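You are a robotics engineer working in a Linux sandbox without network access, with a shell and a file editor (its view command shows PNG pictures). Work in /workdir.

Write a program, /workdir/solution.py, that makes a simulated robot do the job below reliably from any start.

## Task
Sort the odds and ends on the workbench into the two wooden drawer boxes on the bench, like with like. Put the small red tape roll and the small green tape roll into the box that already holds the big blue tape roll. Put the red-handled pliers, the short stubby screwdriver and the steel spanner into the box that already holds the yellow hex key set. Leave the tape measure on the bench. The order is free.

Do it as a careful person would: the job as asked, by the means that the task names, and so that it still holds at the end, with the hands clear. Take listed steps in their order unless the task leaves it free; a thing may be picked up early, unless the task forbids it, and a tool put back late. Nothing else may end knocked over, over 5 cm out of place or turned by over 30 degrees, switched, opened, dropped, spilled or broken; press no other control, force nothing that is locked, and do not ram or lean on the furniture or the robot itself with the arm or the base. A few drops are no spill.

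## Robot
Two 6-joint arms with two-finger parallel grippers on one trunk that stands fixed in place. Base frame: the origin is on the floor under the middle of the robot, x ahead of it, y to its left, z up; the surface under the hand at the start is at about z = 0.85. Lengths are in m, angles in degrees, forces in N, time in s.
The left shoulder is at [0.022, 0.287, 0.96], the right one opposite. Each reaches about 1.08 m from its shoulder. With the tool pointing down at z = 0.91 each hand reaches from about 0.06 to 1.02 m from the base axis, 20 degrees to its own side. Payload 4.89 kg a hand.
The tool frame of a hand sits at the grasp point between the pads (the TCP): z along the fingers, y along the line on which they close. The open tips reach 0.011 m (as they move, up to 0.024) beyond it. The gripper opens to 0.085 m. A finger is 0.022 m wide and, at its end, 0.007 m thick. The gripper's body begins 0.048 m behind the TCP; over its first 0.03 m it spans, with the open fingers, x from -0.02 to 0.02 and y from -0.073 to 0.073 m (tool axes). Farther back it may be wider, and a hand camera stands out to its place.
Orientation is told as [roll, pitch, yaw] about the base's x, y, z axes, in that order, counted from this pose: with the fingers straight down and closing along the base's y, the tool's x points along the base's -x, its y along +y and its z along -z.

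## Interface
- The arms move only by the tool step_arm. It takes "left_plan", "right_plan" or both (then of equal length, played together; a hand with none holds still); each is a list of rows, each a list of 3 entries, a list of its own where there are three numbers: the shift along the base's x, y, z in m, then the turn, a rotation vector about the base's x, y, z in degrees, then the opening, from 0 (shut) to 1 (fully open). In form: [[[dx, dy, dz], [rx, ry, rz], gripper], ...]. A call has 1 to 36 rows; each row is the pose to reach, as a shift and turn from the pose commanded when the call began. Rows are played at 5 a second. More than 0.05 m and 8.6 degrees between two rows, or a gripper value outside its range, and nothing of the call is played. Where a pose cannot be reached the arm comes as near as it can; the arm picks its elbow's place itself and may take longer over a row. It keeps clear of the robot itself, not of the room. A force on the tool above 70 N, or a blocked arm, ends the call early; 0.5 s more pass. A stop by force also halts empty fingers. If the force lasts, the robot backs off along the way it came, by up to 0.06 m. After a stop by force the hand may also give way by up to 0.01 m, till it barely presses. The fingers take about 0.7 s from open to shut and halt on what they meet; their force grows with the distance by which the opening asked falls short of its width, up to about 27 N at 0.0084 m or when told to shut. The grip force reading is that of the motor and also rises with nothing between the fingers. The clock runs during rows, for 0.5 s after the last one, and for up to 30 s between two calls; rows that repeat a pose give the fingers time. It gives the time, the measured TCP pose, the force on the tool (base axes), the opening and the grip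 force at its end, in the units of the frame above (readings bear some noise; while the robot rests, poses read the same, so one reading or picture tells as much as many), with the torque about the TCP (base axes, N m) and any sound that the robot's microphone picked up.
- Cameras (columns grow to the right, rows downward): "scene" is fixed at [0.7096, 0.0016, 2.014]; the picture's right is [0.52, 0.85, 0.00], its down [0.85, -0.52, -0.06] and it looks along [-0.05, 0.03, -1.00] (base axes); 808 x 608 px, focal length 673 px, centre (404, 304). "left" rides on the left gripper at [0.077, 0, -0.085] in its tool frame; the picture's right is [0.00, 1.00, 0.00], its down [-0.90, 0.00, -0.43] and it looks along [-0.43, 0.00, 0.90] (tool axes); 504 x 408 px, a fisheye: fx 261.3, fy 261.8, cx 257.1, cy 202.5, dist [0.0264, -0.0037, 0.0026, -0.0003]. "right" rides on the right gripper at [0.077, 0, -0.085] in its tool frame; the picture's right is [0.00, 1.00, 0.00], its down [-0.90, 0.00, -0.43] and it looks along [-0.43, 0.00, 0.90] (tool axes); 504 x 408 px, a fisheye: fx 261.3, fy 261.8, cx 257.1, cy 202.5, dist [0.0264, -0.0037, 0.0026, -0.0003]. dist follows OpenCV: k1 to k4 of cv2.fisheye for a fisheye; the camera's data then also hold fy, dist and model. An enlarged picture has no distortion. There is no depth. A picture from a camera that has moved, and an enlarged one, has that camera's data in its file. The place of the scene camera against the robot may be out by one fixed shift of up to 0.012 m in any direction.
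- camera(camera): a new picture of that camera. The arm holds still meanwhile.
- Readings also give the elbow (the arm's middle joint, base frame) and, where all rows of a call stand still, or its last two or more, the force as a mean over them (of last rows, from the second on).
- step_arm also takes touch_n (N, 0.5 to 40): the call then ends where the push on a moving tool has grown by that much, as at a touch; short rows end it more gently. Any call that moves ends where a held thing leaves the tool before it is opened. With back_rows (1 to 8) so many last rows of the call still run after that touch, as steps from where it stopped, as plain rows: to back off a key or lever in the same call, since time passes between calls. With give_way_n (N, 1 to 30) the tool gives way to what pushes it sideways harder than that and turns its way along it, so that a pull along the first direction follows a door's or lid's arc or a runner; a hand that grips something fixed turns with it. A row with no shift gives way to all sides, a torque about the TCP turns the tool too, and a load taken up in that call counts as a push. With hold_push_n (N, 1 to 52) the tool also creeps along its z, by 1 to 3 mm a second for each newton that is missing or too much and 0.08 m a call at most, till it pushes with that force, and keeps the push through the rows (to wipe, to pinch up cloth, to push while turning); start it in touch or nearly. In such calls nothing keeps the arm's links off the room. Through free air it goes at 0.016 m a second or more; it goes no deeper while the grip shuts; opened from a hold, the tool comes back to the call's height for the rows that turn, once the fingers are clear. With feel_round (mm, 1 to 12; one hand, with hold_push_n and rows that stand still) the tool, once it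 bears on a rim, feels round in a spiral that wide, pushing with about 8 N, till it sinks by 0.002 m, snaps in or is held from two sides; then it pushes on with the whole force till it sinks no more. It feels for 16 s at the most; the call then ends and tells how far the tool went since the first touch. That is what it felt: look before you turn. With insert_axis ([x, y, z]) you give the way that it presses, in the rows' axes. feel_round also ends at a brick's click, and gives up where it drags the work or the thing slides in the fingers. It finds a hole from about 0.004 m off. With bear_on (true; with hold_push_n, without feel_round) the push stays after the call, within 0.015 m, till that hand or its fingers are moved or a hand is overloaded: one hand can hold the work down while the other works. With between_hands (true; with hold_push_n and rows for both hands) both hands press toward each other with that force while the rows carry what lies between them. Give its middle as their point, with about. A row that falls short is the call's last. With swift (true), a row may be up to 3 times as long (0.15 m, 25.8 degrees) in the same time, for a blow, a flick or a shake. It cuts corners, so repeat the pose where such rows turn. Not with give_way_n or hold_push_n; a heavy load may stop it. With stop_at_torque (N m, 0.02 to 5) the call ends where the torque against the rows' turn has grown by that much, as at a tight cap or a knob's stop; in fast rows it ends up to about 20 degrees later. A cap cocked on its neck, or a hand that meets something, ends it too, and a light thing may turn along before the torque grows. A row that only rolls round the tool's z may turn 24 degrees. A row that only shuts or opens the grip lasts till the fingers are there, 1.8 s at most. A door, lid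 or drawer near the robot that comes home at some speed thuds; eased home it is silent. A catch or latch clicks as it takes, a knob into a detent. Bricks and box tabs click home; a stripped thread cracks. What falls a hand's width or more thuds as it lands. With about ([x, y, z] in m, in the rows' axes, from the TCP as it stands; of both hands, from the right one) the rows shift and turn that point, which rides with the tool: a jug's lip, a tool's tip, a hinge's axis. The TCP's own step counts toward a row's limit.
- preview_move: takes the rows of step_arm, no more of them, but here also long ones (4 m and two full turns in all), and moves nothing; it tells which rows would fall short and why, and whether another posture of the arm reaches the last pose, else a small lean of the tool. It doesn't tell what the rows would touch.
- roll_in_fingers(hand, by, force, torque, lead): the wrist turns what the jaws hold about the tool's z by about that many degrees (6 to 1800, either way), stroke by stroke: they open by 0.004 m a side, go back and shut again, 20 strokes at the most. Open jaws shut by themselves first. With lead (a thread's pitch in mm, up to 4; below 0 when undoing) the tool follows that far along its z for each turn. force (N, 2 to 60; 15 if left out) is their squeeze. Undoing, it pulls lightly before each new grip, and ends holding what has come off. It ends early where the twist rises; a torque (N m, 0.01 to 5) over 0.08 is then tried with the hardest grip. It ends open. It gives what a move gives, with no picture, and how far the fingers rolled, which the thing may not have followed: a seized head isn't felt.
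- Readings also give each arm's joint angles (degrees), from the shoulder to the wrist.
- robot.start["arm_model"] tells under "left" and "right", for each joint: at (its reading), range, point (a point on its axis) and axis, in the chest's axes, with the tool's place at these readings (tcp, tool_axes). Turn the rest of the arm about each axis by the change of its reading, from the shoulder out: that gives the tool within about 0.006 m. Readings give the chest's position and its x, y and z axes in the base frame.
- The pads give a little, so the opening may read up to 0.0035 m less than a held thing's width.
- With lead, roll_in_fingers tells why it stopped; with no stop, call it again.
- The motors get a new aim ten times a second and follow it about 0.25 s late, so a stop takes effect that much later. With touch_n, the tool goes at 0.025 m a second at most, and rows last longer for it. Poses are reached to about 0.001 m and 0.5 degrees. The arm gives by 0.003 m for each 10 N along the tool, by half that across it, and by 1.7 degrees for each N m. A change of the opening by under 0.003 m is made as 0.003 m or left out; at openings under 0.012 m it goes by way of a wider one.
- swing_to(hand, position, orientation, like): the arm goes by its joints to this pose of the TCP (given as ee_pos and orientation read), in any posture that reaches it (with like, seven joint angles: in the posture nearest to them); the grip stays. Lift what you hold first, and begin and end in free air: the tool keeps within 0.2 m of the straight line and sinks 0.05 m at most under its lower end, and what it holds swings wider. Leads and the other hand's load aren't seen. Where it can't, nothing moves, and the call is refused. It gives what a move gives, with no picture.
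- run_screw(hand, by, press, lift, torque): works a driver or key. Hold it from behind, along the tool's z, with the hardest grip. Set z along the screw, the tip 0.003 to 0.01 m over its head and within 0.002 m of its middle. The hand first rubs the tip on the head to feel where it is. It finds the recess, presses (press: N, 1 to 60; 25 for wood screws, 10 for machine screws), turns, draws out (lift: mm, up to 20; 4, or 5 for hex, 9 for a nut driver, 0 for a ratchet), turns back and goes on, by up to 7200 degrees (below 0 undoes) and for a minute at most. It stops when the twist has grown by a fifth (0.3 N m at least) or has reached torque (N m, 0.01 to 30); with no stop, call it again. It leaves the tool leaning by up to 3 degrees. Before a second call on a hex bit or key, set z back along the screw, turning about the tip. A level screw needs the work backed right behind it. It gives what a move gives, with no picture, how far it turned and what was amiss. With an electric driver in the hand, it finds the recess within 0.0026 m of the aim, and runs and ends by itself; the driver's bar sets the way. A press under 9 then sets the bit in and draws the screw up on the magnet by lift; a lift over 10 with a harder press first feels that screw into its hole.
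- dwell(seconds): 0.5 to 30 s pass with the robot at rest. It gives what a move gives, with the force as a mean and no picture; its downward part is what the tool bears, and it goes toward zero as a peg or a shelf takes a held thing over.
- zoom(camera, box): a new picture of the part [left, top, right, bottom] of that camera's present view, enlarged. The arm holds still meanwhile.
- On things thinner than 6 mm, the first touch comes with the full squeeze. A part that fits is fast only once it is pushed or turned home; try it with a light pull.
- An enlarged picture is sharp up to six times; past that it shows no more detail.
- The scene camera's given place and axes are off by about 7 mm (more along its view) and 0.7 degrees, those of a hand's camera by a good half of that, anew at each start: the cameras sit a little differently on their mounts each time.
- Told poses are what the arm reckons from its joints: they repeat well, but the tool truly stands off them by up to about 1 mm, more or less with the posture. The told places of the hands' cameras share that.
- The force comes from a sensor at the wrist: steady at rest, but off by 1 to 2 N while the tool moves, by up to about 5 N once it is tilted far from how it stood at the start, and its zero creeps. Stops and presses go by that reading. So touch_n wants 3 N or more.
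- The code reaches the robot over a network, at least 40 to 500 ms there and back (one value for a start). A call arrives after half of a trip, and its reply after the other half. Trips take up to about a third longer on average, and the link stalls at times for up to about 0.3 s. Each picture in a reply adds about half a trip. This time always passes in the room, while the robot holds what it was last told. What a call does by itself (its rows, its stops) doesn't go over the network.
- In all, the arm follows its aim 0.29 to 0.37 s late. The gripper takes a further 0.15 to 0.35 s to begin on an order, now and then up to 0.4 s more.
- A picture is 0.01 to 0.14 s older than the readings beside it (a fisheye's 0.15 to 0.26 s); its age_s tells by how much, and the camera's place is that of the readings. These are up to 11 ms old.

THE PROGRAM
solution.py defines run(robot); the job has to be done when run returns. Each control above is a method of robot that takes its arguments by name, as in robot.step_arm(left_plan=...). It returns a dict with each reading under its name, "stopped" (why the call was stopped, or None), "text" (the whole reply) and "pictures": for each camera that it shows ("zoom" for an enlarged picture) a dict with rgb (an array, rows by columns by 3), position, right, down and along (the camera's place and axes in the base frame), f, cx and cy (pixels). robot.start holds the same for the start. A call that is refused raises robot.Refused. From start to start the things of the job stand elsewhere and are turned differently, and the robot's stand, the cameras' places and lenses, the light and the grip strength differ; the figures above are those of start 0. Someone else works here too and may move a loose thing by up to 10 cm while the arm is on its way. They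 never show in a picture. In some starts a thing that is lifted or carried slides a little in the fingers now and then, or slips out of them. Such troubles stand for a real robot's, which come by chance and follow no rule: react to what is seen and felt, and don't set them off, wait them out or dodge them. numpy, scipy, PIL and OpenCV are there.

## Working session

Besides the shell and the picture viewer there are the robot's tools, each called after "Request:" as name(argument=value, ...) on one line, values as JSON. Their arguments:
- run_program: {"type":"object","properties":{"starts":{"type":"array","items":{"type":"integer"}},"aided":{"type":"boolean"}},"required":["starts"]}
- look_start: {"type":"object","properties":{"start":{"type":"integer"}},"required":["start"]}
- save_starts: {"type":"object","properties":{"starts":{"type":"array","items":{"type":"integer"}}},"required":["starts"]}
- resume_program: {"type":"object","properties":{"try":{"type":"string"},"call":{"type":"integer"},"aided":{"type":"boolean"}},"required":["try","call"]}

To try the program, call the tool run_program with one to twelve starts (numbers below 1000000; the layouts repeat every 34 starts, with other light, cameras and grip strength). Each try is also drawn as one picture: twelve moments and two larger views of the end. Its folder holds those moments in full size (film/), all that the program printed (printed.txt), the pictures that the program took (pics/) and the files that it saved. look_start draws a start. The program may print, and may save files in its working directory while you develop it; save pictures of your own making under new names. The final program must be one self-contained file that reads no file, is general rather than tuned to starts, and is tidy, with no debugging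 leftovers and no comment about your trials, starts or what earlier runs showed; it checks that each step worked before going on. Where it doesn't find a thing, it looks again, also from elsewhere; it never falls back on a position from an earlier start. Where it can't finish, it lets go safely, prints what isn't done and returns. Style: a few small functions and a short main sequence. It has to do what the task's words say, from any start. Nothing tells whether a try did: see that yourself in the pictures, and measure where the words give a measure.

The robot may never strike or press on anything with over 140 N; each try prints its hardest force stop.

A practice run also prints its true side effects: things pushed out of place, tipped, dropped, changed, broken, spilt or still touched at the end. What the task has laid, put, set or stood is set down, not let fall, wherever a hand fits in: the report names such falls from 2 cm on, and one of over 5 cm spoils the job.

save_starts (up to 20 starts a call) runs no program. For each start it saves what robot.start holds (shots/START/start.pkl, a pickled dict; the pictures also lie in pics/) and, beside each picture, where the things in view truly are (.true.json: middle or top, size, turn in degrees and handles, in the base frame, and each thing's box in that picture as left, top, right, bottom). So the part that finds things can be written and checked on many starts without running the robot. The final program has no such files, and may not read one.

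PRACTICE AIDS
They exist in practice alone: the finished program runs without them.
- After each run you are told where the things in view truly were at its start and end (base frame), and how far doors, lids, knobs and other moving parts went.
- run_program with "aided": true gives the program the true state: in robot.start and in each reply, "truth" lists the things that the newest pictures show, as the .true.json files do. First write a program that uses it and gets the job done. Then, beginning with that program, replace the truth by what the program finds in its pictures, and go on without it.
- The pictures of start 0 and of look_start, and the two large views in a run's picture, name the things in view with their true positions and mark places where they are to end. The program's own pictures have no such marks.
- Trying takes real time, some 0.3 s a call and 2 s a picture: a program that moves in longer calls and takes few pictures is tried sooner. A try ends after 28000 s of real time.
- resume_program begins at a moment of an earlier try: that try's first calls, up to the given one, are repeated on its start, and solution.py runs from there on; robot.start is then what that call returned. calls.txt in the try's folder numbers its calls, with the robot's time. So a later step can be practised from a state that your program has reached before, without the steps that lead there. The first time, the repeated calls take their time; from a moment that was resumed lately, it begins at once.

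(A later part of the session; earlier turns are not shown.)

View /workdir/dev/a.png

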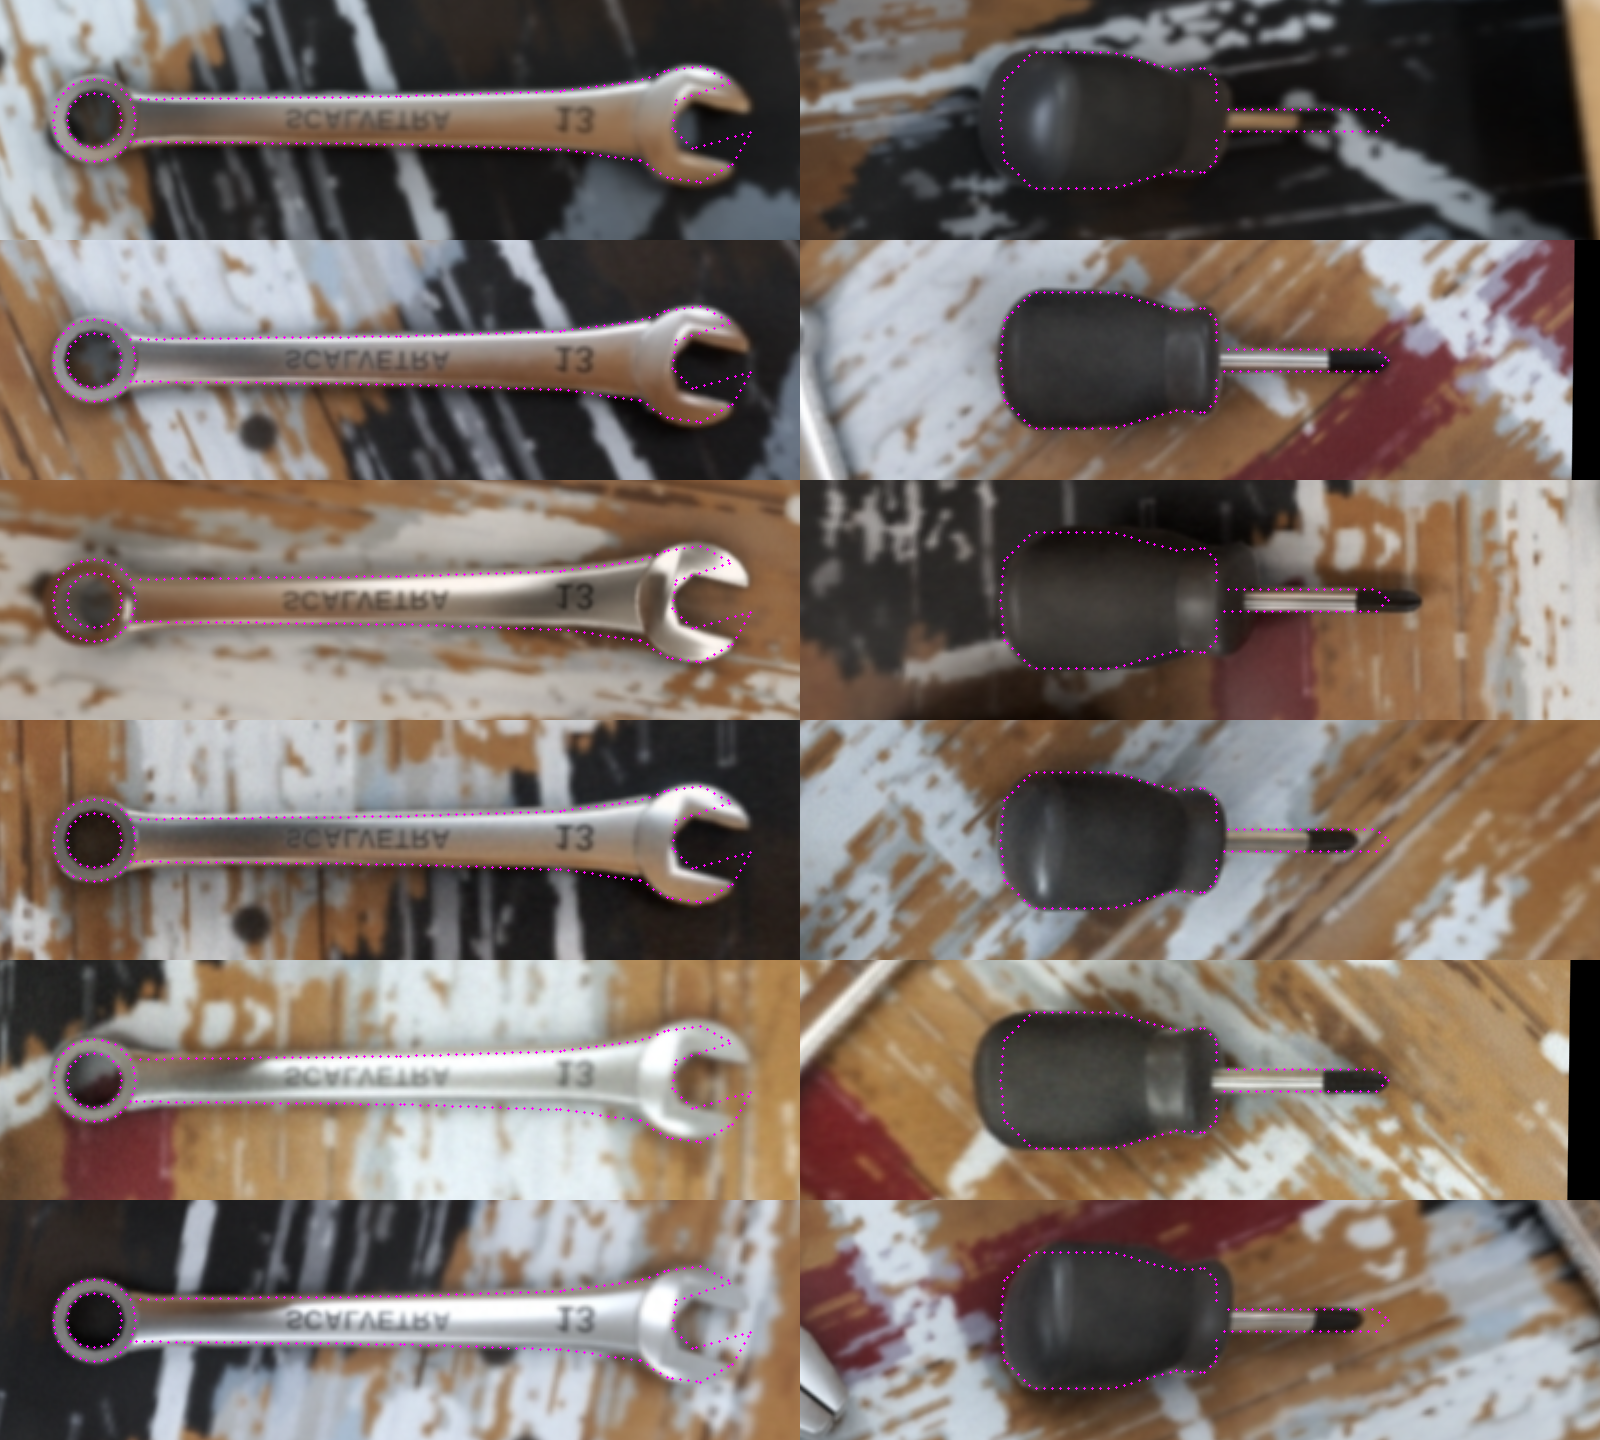

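```bash
cd /workdir/dev && ls -la && cat motion.py
```

```text
total 15436
drwxr-xr-x 2 agent agent    4096 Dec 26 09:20 .
drwxr-xr-x 7 agent agent    4096 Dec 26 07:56 ..
-rw-r--r-- 1 agent agent 2664091 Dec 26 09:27 a.png
-rw-r--r-- 1 agent agent    6346 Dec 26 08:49 aided.py
-rw-r--r-- 1 agent agent    2015 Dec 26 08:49 arm.py
-rw-r--r-- 1 agent agent 2213142 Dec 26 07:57 b.png
-rw-r--r-- 1 agent agent     225 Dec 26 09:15 data.py
-rw-r--r-- 1 agent agent     429 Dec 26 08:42 explore.py
-rw-r--r-- 1 agent agent    1142 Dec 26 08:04 geo.py
-rw-r--r-- 1 agent agent    1127 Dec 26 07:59 handview.py
-rw-r--r-- 1 agent agent    1154 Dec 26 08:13 layouts.py
-rw-r--r-- 1 agent agent    8158 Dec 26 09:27 looks.py
-rw-r--r-- 1 agent agent 3485112 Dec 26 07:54 m1.png
-rw-r--r-- 1 agent agent 3617479 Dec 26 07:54 m2.png
-rw-r--r-- 1 agent agent 3710792 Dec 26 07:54 m3.png
-rw-r--r-- 1 agent agent     520 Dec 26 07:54 mont.py
-rw-r--r-- 1 agent agent   11795 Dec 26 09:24 motion.py
-rw-r--r-- 1 agent agent    2191 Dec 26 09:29 o1.txt
-rw-r--r-- 1 agent agent    2267 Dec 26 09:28 o2.txt
-rw-r--r-- 1 agent agent    2784 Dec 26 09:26 pt.py
-rw-r--r-- 1 agent agent    3452 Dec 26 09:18 sight.py
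-rw-r--r-- 1 agent agent    1240 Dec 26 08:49 simplan.py
-rw-r--r-- 1 agent agent    1250 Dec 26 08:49 simplan2.py
-rw-r--r-- 1 agent agent     862 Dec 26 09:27 t.py
-rw-r--r-- 1 agent agent    1992 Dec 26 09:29 t2.py
-rw-r--r-- 1 agent agent     635 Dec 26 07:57 tile.py
-rw-r--r-- 1 agent agent    2654 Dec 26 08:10 vis.py
import itertools
from collections import namedtuple

import cv2
import numpy as np
from scipy.optimize import least_squares
from scipy.spatial.transform import Rotation

BENCH, FLOOR, RIM, CARRY = 0.85, 0.856, 0.93, 0.995
OPEN = 0.085
BLOCKED = 100
SHOULDER = {"left": (0.06, 0.42, 0.96), "right": (0.06, -0.42, 0.96)}
PARK = {"left": (0.40, 0.36, 1.25, 0, 0, 0), "right": (0.40, -0.52, 1.2, 0, 0, 0)}
SURVEY = {
    "right": [(.54, -.5, 1.1, 0, 0, 0), (.54, -.3, 1.1, 0, 0, 0), (.54, -.1, 1.1, 0, 0, 0),
              (.68, -.06, 1.1, 0, -8, 0), (.68, -.22, 1.1, 0, -8, 0), (.66, -.28, 1.1, 0, 0, -80),
              (.68, -.38, 1.1, 0, -8, 0), (.66, -.4, 1.1, 0, 0, 80), (.68, -.54, 1.1, 0, -8, 0)],
    "left": [(.52, .28, 1.15, 0, 0, 0), (.66, .28, 1.2, 0, -8, 0), (.66, .08, 1.2, 0, -8, 0),
             (.68, -.06, 1.1, 0, -8, 0), (.62, -.05, 1.1, 0, 0, -80), (.54, -.1, 1.1, 0, 0, 0),
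             (.54, .08, 1.1, 0, 0, 0)]}


Block = namedtuple("Block", "x y length width rounding top bottom", defaults=[-500])


def walls(length, width):
    return [block for side in (1, -1) for block in (Block(side * (length - 9) / 2, 0, 4.5, width / 2, 0, 80),
                                                    Block(0, side * (width - 15) / 2, length / 2, 7.5, 0, 80))]


# x, y, half length, half width, rounding, height
SOLID = {"red tape": [Block(0, 0, 0, 0, 31, 19)], "green tape": [Block(0, 0, 0, 0, 31, 19)],
         "pliers": [Block(-33, 0, 46, 20, 7, 16), Block(54, 0, 27, 6, 6, 13)],
         "screwdriver": [Block(-23, 0, 11, 0, 17, 33), Block(25, 0, 19, 0, 3, 33)],
         "spanner": [Block(-10, 0, 56, 3, 4, 6), Block(-77, 0, 0, 0, 10, 9), Block(73, 0, 0, 0, 15, 8)],
         "tape measure": [Block(2, 0, 31, 16, 5, 67)], "blue tape": [Block(0, 0, 0, 0, 56, 25)],
         "hex keys": [Block(0, 0, 53, 19, 0, 28)], "tape box": walls(324, 218), "tool box": walls(324, 204),
         "cabinet": [Block(0, 0, 167, 360, 0, 59), Block(0, 0, 167, 360, 0, 660, 340), Block(20, 0, 147, 360, 0, 660)]
         + [Block(0, y, 167, 10, 0, 660) for y in (350, 110, -98, -350)]}
Job = namedtuple("Job", "box slot along width raised roll pitches lean")
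JOBS = {"red tape": Job("tape box", (-.052, -.047), (0, 0), .062, .002, 8, (0, 15, -15, 25, -25, 34, -34), (12, 14)),
        "green tape": Job("tape box", (-.052, .033), (0, 0), .062, .002, 8, (0, 15, -15, 25, -25, 34, -34), (12, 14)),
        "screwdriver": Job("tool box", (-.075, -.058), (-.034, -.016), .035, .005, 25, (0, 12, -12, 25, -25), (32, 12)),
        "spanner": Job("tool box", (-.035, .058), (-.04, .04), .012, -.0008, 7, (0, 8, -8, 18, -18), (22, 5)),
        "pliers": Job("tool box", (-.035, .004), (-.02, 0), .051, .002, 10, (0, 10, -10, 22, -22), (12, 5))}


def turn(pose):
    return Rotation.from_euler("xyz", np.asarray(pose, float)[..., 3:], degrees=True)


def spin(xy, yaw):
    c, s = np.cos(np.radians(yaw)), np.sin(np.radians(yaw))
    xy = np.asarray(xy)
    return np.stack([c * xy[..., 0] - s * xy[..., 1], s * xy[..., 0] + c * xy[..., 1]], -1)


def wrap(angle, period=360):
    return (angle + period / 2) % period - period / 2


def tip_reach(width):
    return np.sqrt(0.057 ** 2 - (width / 2 - 0.0063) ** 2) - 0.033


def hand_balls(width):
    y, z = width / 2, -tip_reach(width)
    elbow, knuckle = np.array([.008, y + .018, z + .052, .012]), np.array([.008, .056, .063 + .3 * width, .012])
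    finger = np.array([(.007, y + .004, z + .004, .004), (.005, y + .006, z + .016, .007), (.005, y + .006, z + .032, .007),
                       elbow, (elbow + knuckle) / 2, knuckle])
    body = [(0, -.022, .075, .025), (0, .022, .075, .025), (.042, 0, .1, .022), (-.08, 0, .1, .023),
            (0, 0, .125, .042), (0, 0, .17, .044), (0, 0, .23, .05), (0, 0, .28, .05)]
    return np.vstack([finger * (i, j, 1, 1) for i in (1, -1) for j in (1, -1)] + [body])


def load_balls(world, name, grasp):
    x, y, z, yaw = world[name]
    balls = []
    for cx, cy, length, width, rounding, height, _ in np.array(SOLID[name]) / 1000:
        radius = min(rounding, height / 2)
        if length == 0:
            rim = spin([rounding - radius, 0], np.arange(0, 360, 45))
        else:
            rim = np.array([(a, b) for a in np.linspace(-length, length, 4) for b in {-width, width}])
        points = np.c_[spin(rim + (cx, cy), yaw) + (x, y), np.full(len(rim), z + height / 2)]
        balls.append(np.c_[turn(grasp).inv().apply(points - grasp[:3]), np.full(len(rim), radius)])
    return np.vstack(balls)


def wrist(side, poses):
    up = turn(poses).apply([0, 0, 1])
    centre = poses[:, :3] + 0.242 * up - SHOULDER[side]
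    sign = 1 if side == "left" else -1
    heading = np.arctan2(centre[:, 1], centre[:, 0]) + sign * np.arcsin(0.134 / np.hypot(*centre[:, :2].T).clip(0.2))
    across = np.c_[-np.sin(heading), np.cos(heading), 0 * heading]
    ahead = np.cross(across, up)
    inner = centre - 0.1 * ahead / np.linalg.norm(ahead, axis=1, keepdims=True)
    slack = np.minimum(0.812 - np.linalg.norm(inner + sign * 0.134 * across, axis=1), (165 - abs(poses[:, 5] - np.degrees(heading))) / 1000)
    return np.stack([inner + sign * out * across for out in (0, 0.075, 0.146)], 1) + SHOULDER[side], slack


def blocks(world, skip):
    """rows x, y, yaw, half length, half width, rounding, top, hard"""
    rows = [(*spin(part[:2], yaw) + (x, y), yaw, *part[2:5], *part[5:] + z, name not in JOBS)
            for name, (x, y, z, yaw) in world.items() if name != skip for part in np.array(SOLID[name]) / 1000]
    edge = max(world[name][1] for name in world if name.endswith("box")) + 0.128
    return np.array(rows + [(1, edge + .5, 0, .65, .5, 0, 1.18, 0, 1)])


def gaps(side, poses, balls, obstacles):
    joints, slack = wrist(side, poses)
    at = np.concatenate([poses[:, None, :3] + balls[:, :3] @ turn(poses).as_matrix().transpose(0, 2, 1), joints], 1)
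    x, y, z = np.ascontiguousarray(at.transpose(2, 1, 0), "f4")
    radius = np.r_[balls[:, 3], .052, .045, .047].astype("f4")[:, None]
    out = []
    for cx, cy, yaw, length, width, rounding, top, bottom, _ in obstacles.astype("f4"):
        c, s = np.cos(np.radians(yaw)), np.sin(np.radians(yaw))
        a, b = abs(c * (x - cx) + s * (y - cy)) - length, abs(c * (y - cy) - s * (x - cx)) - width
        out.append((corner(corner(a, b) - rounding, np.maximum(z - top, bottom - z)) - radius).min(0))
    return np.array(out).T, slack


def corner(a, b):
    return np.sqrt(a.clip(0) ** 2 + b.clip(0) ** 2) + np.maximum(a, b).clip(None, 0)


def risk(side, paths, balls, obstacles):
    gap, slack = gaps(side, paths.reshape(-1, 6), balls, obstacles)
    gap, slack = gap.reshape(*paths.shape[:2], -1).min(1), slack.reshape(paths.shape[:2]).min(1)
    hard = obstacles[:, -1] > 0
    least = np.minimum(gap[:, hard].min(1) - 0.004, slack)
    return (((1 - gap / np.where(hard, 0.02, 0.012)).clip(0) ** 2) @ np.where(hard, 6, 1.5) + (1 - slack / 0.01).clip(0, 1) ** 2
            + (least < 0) * (BLOCKED - 1000 * least))


def search(cost, low, high):
    rng = np.random.default_rng(0)
    low, high = np.array(low, float), np.array(high, float)
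    tries = rng.uniform(low, high, (600 * len(low), len(low)))
    for spread in (.15, .1, .06, .04, .02, .01):
        best = tries[np.argsort(cost(tries))[:30]]
        tries = np.r_[best, best.repeat(12, 0) + rng.normal(0, spread, (360, len(low))) * (high - low)].clip(low, high)
    costs = cost(tries)
    return tries[costs.argmin()], costs.min()


def backed(poses, rise):
    """The poses drawn back along the tool till they are that much higher."""
    up = turn(poses).apply([0, 0, 1])
    return poses + np.concatenate([up * (rise / up[..., 2])[..., None], 0 * up], -1)


def hover(poses):
    return backed(poses, CARRY - poses[..., 2])


def approach(poses):
    return poses[:, None] + np.array([0, .2, .5, 1])[:, None] * (hover(poses) - poses)[:, None]


def pick_width(name):
    return min(JOBS[name].width + 0.02, OPEN)


def plan_pick(side, world, name, pitch):
    job, (x, y, z, yaw) = JOBS[name], world[name]
    width, height = pick_width(name), SOLID[name][0].top / 1000
    balls, obstacles = hand_balls(width), blocks(world, name)

    def poses(p):
        along, roll, heading = p.T
        if not name.endswith("tape"):
            heading = wrap(yaw + 180 * np.round((heading - yaw) / 180))
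        pose = np.c_[np.zeros((len(p), 3)), roll, 0 * roll + pitch, heading]
        axes = turn(pose).as_matrix()
        pose[:, 2] = z + tip_reach(width) * axes[:, 2, 2] + abs(axes[:, 2, :2]) @ (.011, width / 2 + .007)
        rise = (pose[:, 2] - z - height / 2) / axes[:, 2, 2]
        pose[:, :2] = (x, y) + spin(np.c_[along, 0 * along], yaw) + axes[:, :2, 2] * rise[:, None]
        return pose

    def cost(p):
        pose = poses(p)
        return (risk(side, approach(pose), balls, obstacles) + abs(p[:, 1]) / job.roll + abs(pitch) / max(job.pitches)
                + 0.5 * (pose[:, 5] / 180) ** 2 + ((p[:, 0] - np.mean(job.along)) / 0.03) ** 2)
    best, price = search(cost, (job.along[0], -job.roll, -180), (job.along[1], job.roll, 180))
    return poses(best[None])[0], price


def plan_place(side, world, name, grasp, in_box=True):
    job, load = JOBS[name], load_balls(world, name, grasp)
    balls, obstacles = np.r_[load, hand_balls(job.width + 0.009)], blocks(world, name)
    if in_box:
        x, y, _, yaw = world[job.box]
        half, slot, floor = np.array((0.12, 0.075)), job.slot, FLOOR
    else:
        x, y, yaw, half, slot, floor = 0.6, -0.1, 0, np.array((0.08, 0.15)), (0, 0), BENCH
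    middle = turn(grasp).inv().apply(world[name][:3] - grasp[:3])

    def poses(p):
        pose = np.c_[np.zeros((len(p), 3)), grasp[3:5] + p[:, 2:4], p[:, 4]]
        axes = turn(pose).as_matrix()
        pose[:, :2] = (x, y) + spin(p[:, :2], yaw) - (axes @ middle)[:, :2]
        pose[:, 2] = floor - (axes[:, 2] @ balls[:, :3].T - balls[:, 3]).min(1)
        return pose

    def cost(p):
        return (risk(side, approach(poses(p)), balls, obstacles) + ((p[:, 2:4] / job.lean) ** 2).sum(1)
                + (((p[:, :2] - slot) / (0.05, 0.015)) ** 2).sum(1) + 0.3 * (p[:, 4] / 180) ** 2
                + (in_box and job.box == "tool box") * (wrap(p[:, 4] - yaw, 180) / 15) ** 2)
    limit = np.r_[half, job.lean, 170]
    best, price = search(cost, -limit, limit)
    return poses(best[None])[0], price


def landing(world, name, grasp, place, floor):
    mid = place[:3] + (turn(place) * turn(grasp).inv()).apply(world[name][:3] - grasp[:3])
    return np.array([mid[0], mid[1], floor, wrap(world[name][3] + place[5] - grasp[5])])


def plan(world, name):
    best = BLOCKED, None
    for pitch, side in itertools.product(JOBS[name].pitches, SHOULDER):
        grasp, price = plan_pick(side, world, name, pitch)
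        for in_box, detour in ((True, 0), (False, 8)):
            if price + detour < best[0]:
                total = price + detour + plan_place(side, world, name, grasp, in_box)[1]
                best = min(best, (total, (side, grasp, in_box)), key=lambda option: option[0])
    return best[1]


def route(side, world, name, start, goal, balls):
    hub = np.array([0.58, 0.25 * SHOULDER[side][1]])
    shares = np.array(list(itertools.product((0, .2, .4, .7, 1), repeat=2)))
    stops = np.tile(np.array([start, start, goal, goal], float), (len(shares), 1, 1))
    stops[:, 1:3, :2] += shares[..., None] * (hub - stops[:, 1:3, :2])
    paths = np.concatenate(np.linspace(stops[:, :-1], stops[:, 1:], 15, axis=2).swapaxes(0, 1), 1)
    obstacles = blocks(world, name)
    cost = (risk(side, paths, balls, obstacles) + risk(side, paths[:, 18:27], balls + (0, 0, 0, .02), obstacles).clip(None, 3)
            + np.linalg.norm(np.diff(stops[..., :3], axis=1), axis=2).sum(1))
    return cost.min(), stops[cost.argmin(), 1:]
```

```bash
cd /workdir/dev && cat arm.py && cat aided.py && cat sight.py
```

```text
class Setback(Exception):
    """A step did not work as planned."""


class Arm:
    def __init__(self, robot, side):
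        self.robot, self.side, self.opening = robot, side, OPEN
        self.read(robot.start)

    def read(self, reply):
        self.pose = np.r_[reply[self.side + "_ee_pos"], reply[self.side + "_orientation"]]
        self.width = reply[self.side + "_width"]

    def is_at(self, pose):
        return np.linalg.norm(self.pose[:3] - pose[:3]) < 0.005 and (turn(self.pose) * turn(pose).inv()).magnitude() < 0.05

    def play(self, path, **options):
        turns = (turn(path) * turn(self.pose).inv()).as_rotvec(degrees=True)
        rows = [[list(p[:3] - self.pose[:3]), list(t), self.opening / OPEN] for p, t in zip(path, turns)]
        reply = self.robot.step_arm(**{self.side + "_plan": rows}, **options)
        self.read(reply)
        return reply["stopped"]

    def path(self, stops, pace):
        path = [self.pose]
        for stop in np.array(stops, float):
            rows = max(np.linalg.norm(stop[:3] - path[-1][:3]) / pace, abs(stop[3:] - path[-1][3:]).sum() / 7.5)
            path += list(np.linspace(path[-1], stop, int(rows) + 2)[1:])
        return np.array(path[1:] + path[-1:])

    def move(self, *stops, pace=0.04):
        path = self.path(stops, pace)
        for part in np.split(path, range(22, len(path), 22)):
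            stopped = self.play(np.r_[part, part[-1:]])
            if stopped or not self.is_at(part[-1]):
                raise Setback(stopped or f"the {self.side} hand fell short of its goal")

    def lower(self, goal, margin):
        """Goes down along the tool till it touches; tells how far above the goal that is."""
        for height, pace in ((margin, 0.02), (-margin, 0.0012)):
            if self.play(self.path([backed(goal, height)], pace), touch_n=4):
                break
        return self.pose[2] - goal[2]

    def grip(self, opening):
        self.opening = min(opening, OPEN)
        self.play(np.array([self.pose] * 3))

import pickle
np.set_printoptions(precision=4, suppress=True, linewidth=250)
LOG = open('log.txt', 'w')
def log(*a): print(*a, file=LOG, flush=True)
SHOT = open('views.pkl', 'wb'); LAST = {}
class Spy:
    def __init__(s, robot): s.robot, s.start, s.n = robot, robot.start, 0
    def step_arm(s, **k):
        r = s.robot.step_arm(**k); side = 'left' if 'left_plan' in k else 'right'; s.n += 1
        extra = [l for l in r['text'].split('\n') if not l.startswith(('time:', 'left_', 'right_', 'chest', 'right joints', 'left joints'))]
        log(f"  #{s.n} t={r['time']} {side[0]} n={len(k[side + '_plan'])} {'touch ' if 'touch_n' in k else ''}at", r[side + '_ee_pos'], r[side + '_orientation'], 'w', r[side + '_width'], 'F', r[side + '_ft_force'], 'M', r[side + '_moment'], str(extra)[:200] if extra else '')
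        return r
    def zoom(s, **k): s.n += 1; return s.robot.zoom(**k)
def look(arm, tag):
    r = arm.robot.zoom(camera=arm.side, box=[132, 50, 382, 300]); p = dict(r['pictures']['zoom'])
    p.update(hand=arm.side, pose=arm.pose.copy(), tag=tag, truth=r['truth'], width=arm.width, call=arm.robot.n); pickle.dump(p, SHOT); SHOT.flush()
    return r['truth']

def update(world, things):
    for t in things:
        c = t['centre']; n = t['name']; z = 0.85 if t['foot_top_z'][0] < 0.853 else 0.856
        new = np.array([c[0], c[1], z, t['yaw']])
        if n == 'insulating tape':
            known = [k for k in ('red tape', 'green tape') if k in world]
            near = [k for k in known if np.hypot(*(world[k][:2] - c[:2])) < 0.02]
            if near: n = near[0]
            elif len(known) < 2: n = ('red tape', 'green tape')[len(known)]
            else: n = min(known, key=lambda k: np.hypot(*(world[k][:2] - c[:2])) - (1 if k == CUR[0] else 0))
        elif n == 'drawer box':
            n = 'tape box' if t['size'][0] > 0.21 else 'tool box'; new[2:] = 0.85, t['yaw'] + 90
        elif n == 'pliers': new[:2] += spin([0, 0.0075], t['yaw'])
        elif n == 'stubby screwdriver': n = 'screwdriver'
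        elif n not in ('spanner', 'tape measure'): continue
        if n in world and np.hypot(*(world[n][:2] - new[:2])) > 0.003: log('MOVED', n, world[n], new, t['tilt'], t['foot_top_z'])
        world[n] = new
    b = world.get('tape box')
    if b is not None:
        world['blue tape'] = np.array([b[0] + 0.08, b[1], 0.856, 0]); world['hex keys'] = np.array([b[0] + 0.102, b[1] - 0.216, 0.856, -90]); world['cabinet'] = np.array([b[0] + 0.264, b[1] - 0.84, 0.85, 0])
CUR = [None]
def tr(things, name):
    key = {'screwdriver': 'stubby screwdriver', 'red tape': 'insulating tape', 'green tape': 'insulating tape'}.get(name, name)
    return [(t['centre'], t['yaw'], t['tilt'], t['foot_top_z']) for t in things if t['name'] == key]

def travel(arm, world, goal, name=None, load=np.zeros((0, 4))):
    price, stops = route(arm.side, world, name, arm.pose, np.array(goal, float), np.r_[load, hand_balls(arm.width)])
    if price > 5: log('ROUTE', price)
    arm.move(*stops, pace=0.03 if name else 0.04)

def park(arm, world):
    if not arm.is_at(PARK[arm.side]):
        travel(arm, world, PARK[arm.side]) if 'tool box' in world else arm.move(PARK[arm.side])

def survey(arms, world):
    for side in SURVEY:
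        for arm in arms.values():
            if arm.side != side: park(arm, world)
        if arms[side].pose[2] < 1.1: park(arms[side], world)
        for pose in SURVEY[side]:
            arms[side].move(pose); update(world, look(arms[side], 'survey'))

def is_sorted(world, name):
    box = world[JOBS[name].box]
    return name in world and (abs(spin(world[name][:2] - box[:2], -box[3])) < (0.15, 0.09)).all()

def transfer(arms, world, name):
    job = JOBS[name]; CUR[0] = name
    for _ in range(3):
        side, grasp, in_box = plan(world, name); arm = arms[side]
        log('=====', name, side, grasp, in_box)
        park(arms['left' if side == 'right' else 'right'], world)
        travel(arm, world, hover(grasp))
        old = world[name]; update(world, look(arm, 'hover ' + name))
        if np.hypot(*(old - world[name])[:2]) < 0.003: break
    try:
        arm.grip(pick_width(name))
        early = arm.lower(grasp, 0.007)
        log('truth low', tr(look(arm, 'low ' + name), name), 'early', round(early, 4))
        if abs(early) > 0.004: raise Setback('fingers not down')
        rise = job.raised + tip_reach(job.width) - tip_reach(pick_width(name))
        if rise > 0.0005: arm.move(backed(arm.pose, rise))
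        arm.grip(0); grasp = arm.pose.copy(); held = arm.width
        log('truth gripped', tr(look(arm, 'gripped ' + name), name), 'width', held)
        if abs(held - job.width) > 0.006: raise Setback('bad width')
        load = load_balls(world, name, grasp)
        place, price = plan_place(side, world, name, grasp, in_box)
        log('place', place, price)
        arm.move(hover(grasp), pace=0.015)
        log('truth lifted', tr(look(arm, 'lifted ' + name), name), 'expected', landing(world, name, grasp, arm.pose, 0), 'dz', arm.pose[2] - grasp[2])
        travel(arm, world, hover(place), name, load)
        log('truth carried', tr(look(arm, 'carried ' + name), name), 'expected', landing(world, name, grasp, arm.pose, 0), 'width', arm.width)
        early = arm.lower(place, 0.012)
        log('truth down', tr(look(arm, 'down ' + name), name), 'early', round(early, 4))
        world[name] = landing(world, name, grasp, arm.pose, FLOOR if in_box else BENCH)
        arm.grip(held + 0.009)
    except Setback as why:
        log('SETBACK', why); arm.grip(pick_width(name)); raise
    finally:
        if arm.pose[2] < CARRY - 0.005: arm.move(hover(arm.pose), pace=0.015)
        arm.grip(OPEN)
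        T = look(arm, 'placed ' + name); log('truth placed', tr(T, name), world[name]); update(world, T)

def run(robot):
    robot = Spy(robot)
    arms = {s: Arm(robot, s) for s in SHOULDER}; world = {}
    update(world, robot.start['truth'])
    for _ in range(4):
        survey(arms, world)
        todo = [n for n in JOBS if n in world and not is_sorted(world, n)]
        if not todo: break
        try:
            for name in todo:
                for _ in range(2):
                    if not is_sorted(world, name): transfer(arms, world, name)
        except Setback as why:
            log('setback', why)
    for arm in arms.values(): park(arm, world)


class View:
    """An undistorted picture of a hand's camera; the camera's mounting error is kept by the arm."""

    def __init__(self, arm, picture):
        self.arm, self.position = arm, np.array(picture["position"])
        self.axes = np.array([picture["right"], picture["down"], picture["along"]]).T
        f, cx, cy = picture["f"], picture["cx"] - 0.5, picture["cy"] - 0.5
        self.lens = np.array([[f, 0, cx], [0, f, cy], [0, 0, 1]])
        down, right = (np.indices(picture["rgb"].shape[:2]) - [[[cy]], [[cx]]]) / f
        beside_fingers = (down < 0.14) | (abs(right) < 0.27) & (down < 0.7)
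        self.image = np.dstack([cv2.GaussianBlur(picture["rgb"], (0, 0), 0.7), 255 * beside_fingers.astype("u1")])

    def projection(self):
        axes = self.axes @ Rotation.from_rotvec(self.arm.mount[3:]).as_matrix()
        return self.lens @ axes.T @ np.c_[np.eye(3), -self.position - self.axes @ self.arm.mount[:3]]

    def flatten(self, plane, corner, size, step, solids=()):
        """The picture laid onto a plane, and where that plane is in sight."""
        image, camera = self.image.copy(), self.projection()
        for corners in solids:
            at = np.c_[corners, np.ones(8)] @ camera.T
            cv2.fillConvexPoly(image, cv2.convexHull((at[:, :2] / at[:, 2:].clip(0.02)).astype("i4")), 0)
        grid = camera @ plane @ [[step, 0, corner[0]], [0, step, corner[1]], [0, 0, 1]]
        flat = cv2.warpPerspective(image, grid, tuple(size), flags=cv2.INTER_LINEAR | cv2.WARP_INVERSE_MAP)
        ahead = grid[2, 0] * np.arange(size[0]) + grid[2, 1] * np.arange(size[1])[:, None] + grid[2, 2] > 0
        return flat[..., :3], cv2.erode(((flat[..., 3] == 255) & ahead).astype("u1"), None)


def level(z):
    return np.array([[1, 0, 0], [0, 1, 0], [0, 0, z], [0, 0, 1]])


def calibrate(arms, views):
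    """Finds the cameras' mounting errors, with which all views agree on the bench's pattern."""
    corner, plane = np.subtract(WORKPLACE[:2], WORKPLACE_REACH[:2]), level(BENCH)
    flats = [view.flatten(plane, corner, (2000 * np.array(WORKPLACE_REACH[:2])).astype(int), 0.001) for view in views]
    flats = [(view, cv2.cvtColor(rgb, cv2.COLOR_RGB2GRAY), seen) for view, (rgb, seen) in zip(views, flats)]
    pairs = []
    for (a, first, in_first), (b, second, in_second) in itertools.combinations(flats, 2):
        shared = cv2.erode(in_first & in_second, np.ones((21, 21)))
        marks = cv2.goodFeaturesToTrack(first, 40, 0.05, 15, mask=shared) if shared.sum() > 5000 else None
        if marks is not None:
            moved, found, _ = cv2.calcOpticalFlowPyrLK(first, second, marks, None, winSize=(17, 17), maxLevel=2)
            if found.any():
                pairs.append([(view, cv2.perspectiveTransform(at[found[:, 0] > 0] * 0.001 + corner, view.projection() @ plane))
                              for view, at in ((a, marks), (b, moved))])

    def misfit(mounts):
        for arm, mount in zip(arms, mounts.reshape(2, 6)):
            arm.mount = mount
        back = {view: np.linalg.inv(view.projection() @ plane) for view in views}
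        apart = [cv2.perspectiveTransform(p, back[a]) - cv2.perspectiveTransform(q, back[b]) for (a, p), (b, q) in pairs]
        return np.r_[1000 * np.concatenate(apart).ravel(), 100 * mounts]
    mounts = np.zeros(12)
    for scale in (3, 0.5):
        mounts = least_squares(misfit, mounts, loss="cauchy", f_scale=scale, x_scale=0.005).x
    misfit(mounts)
```

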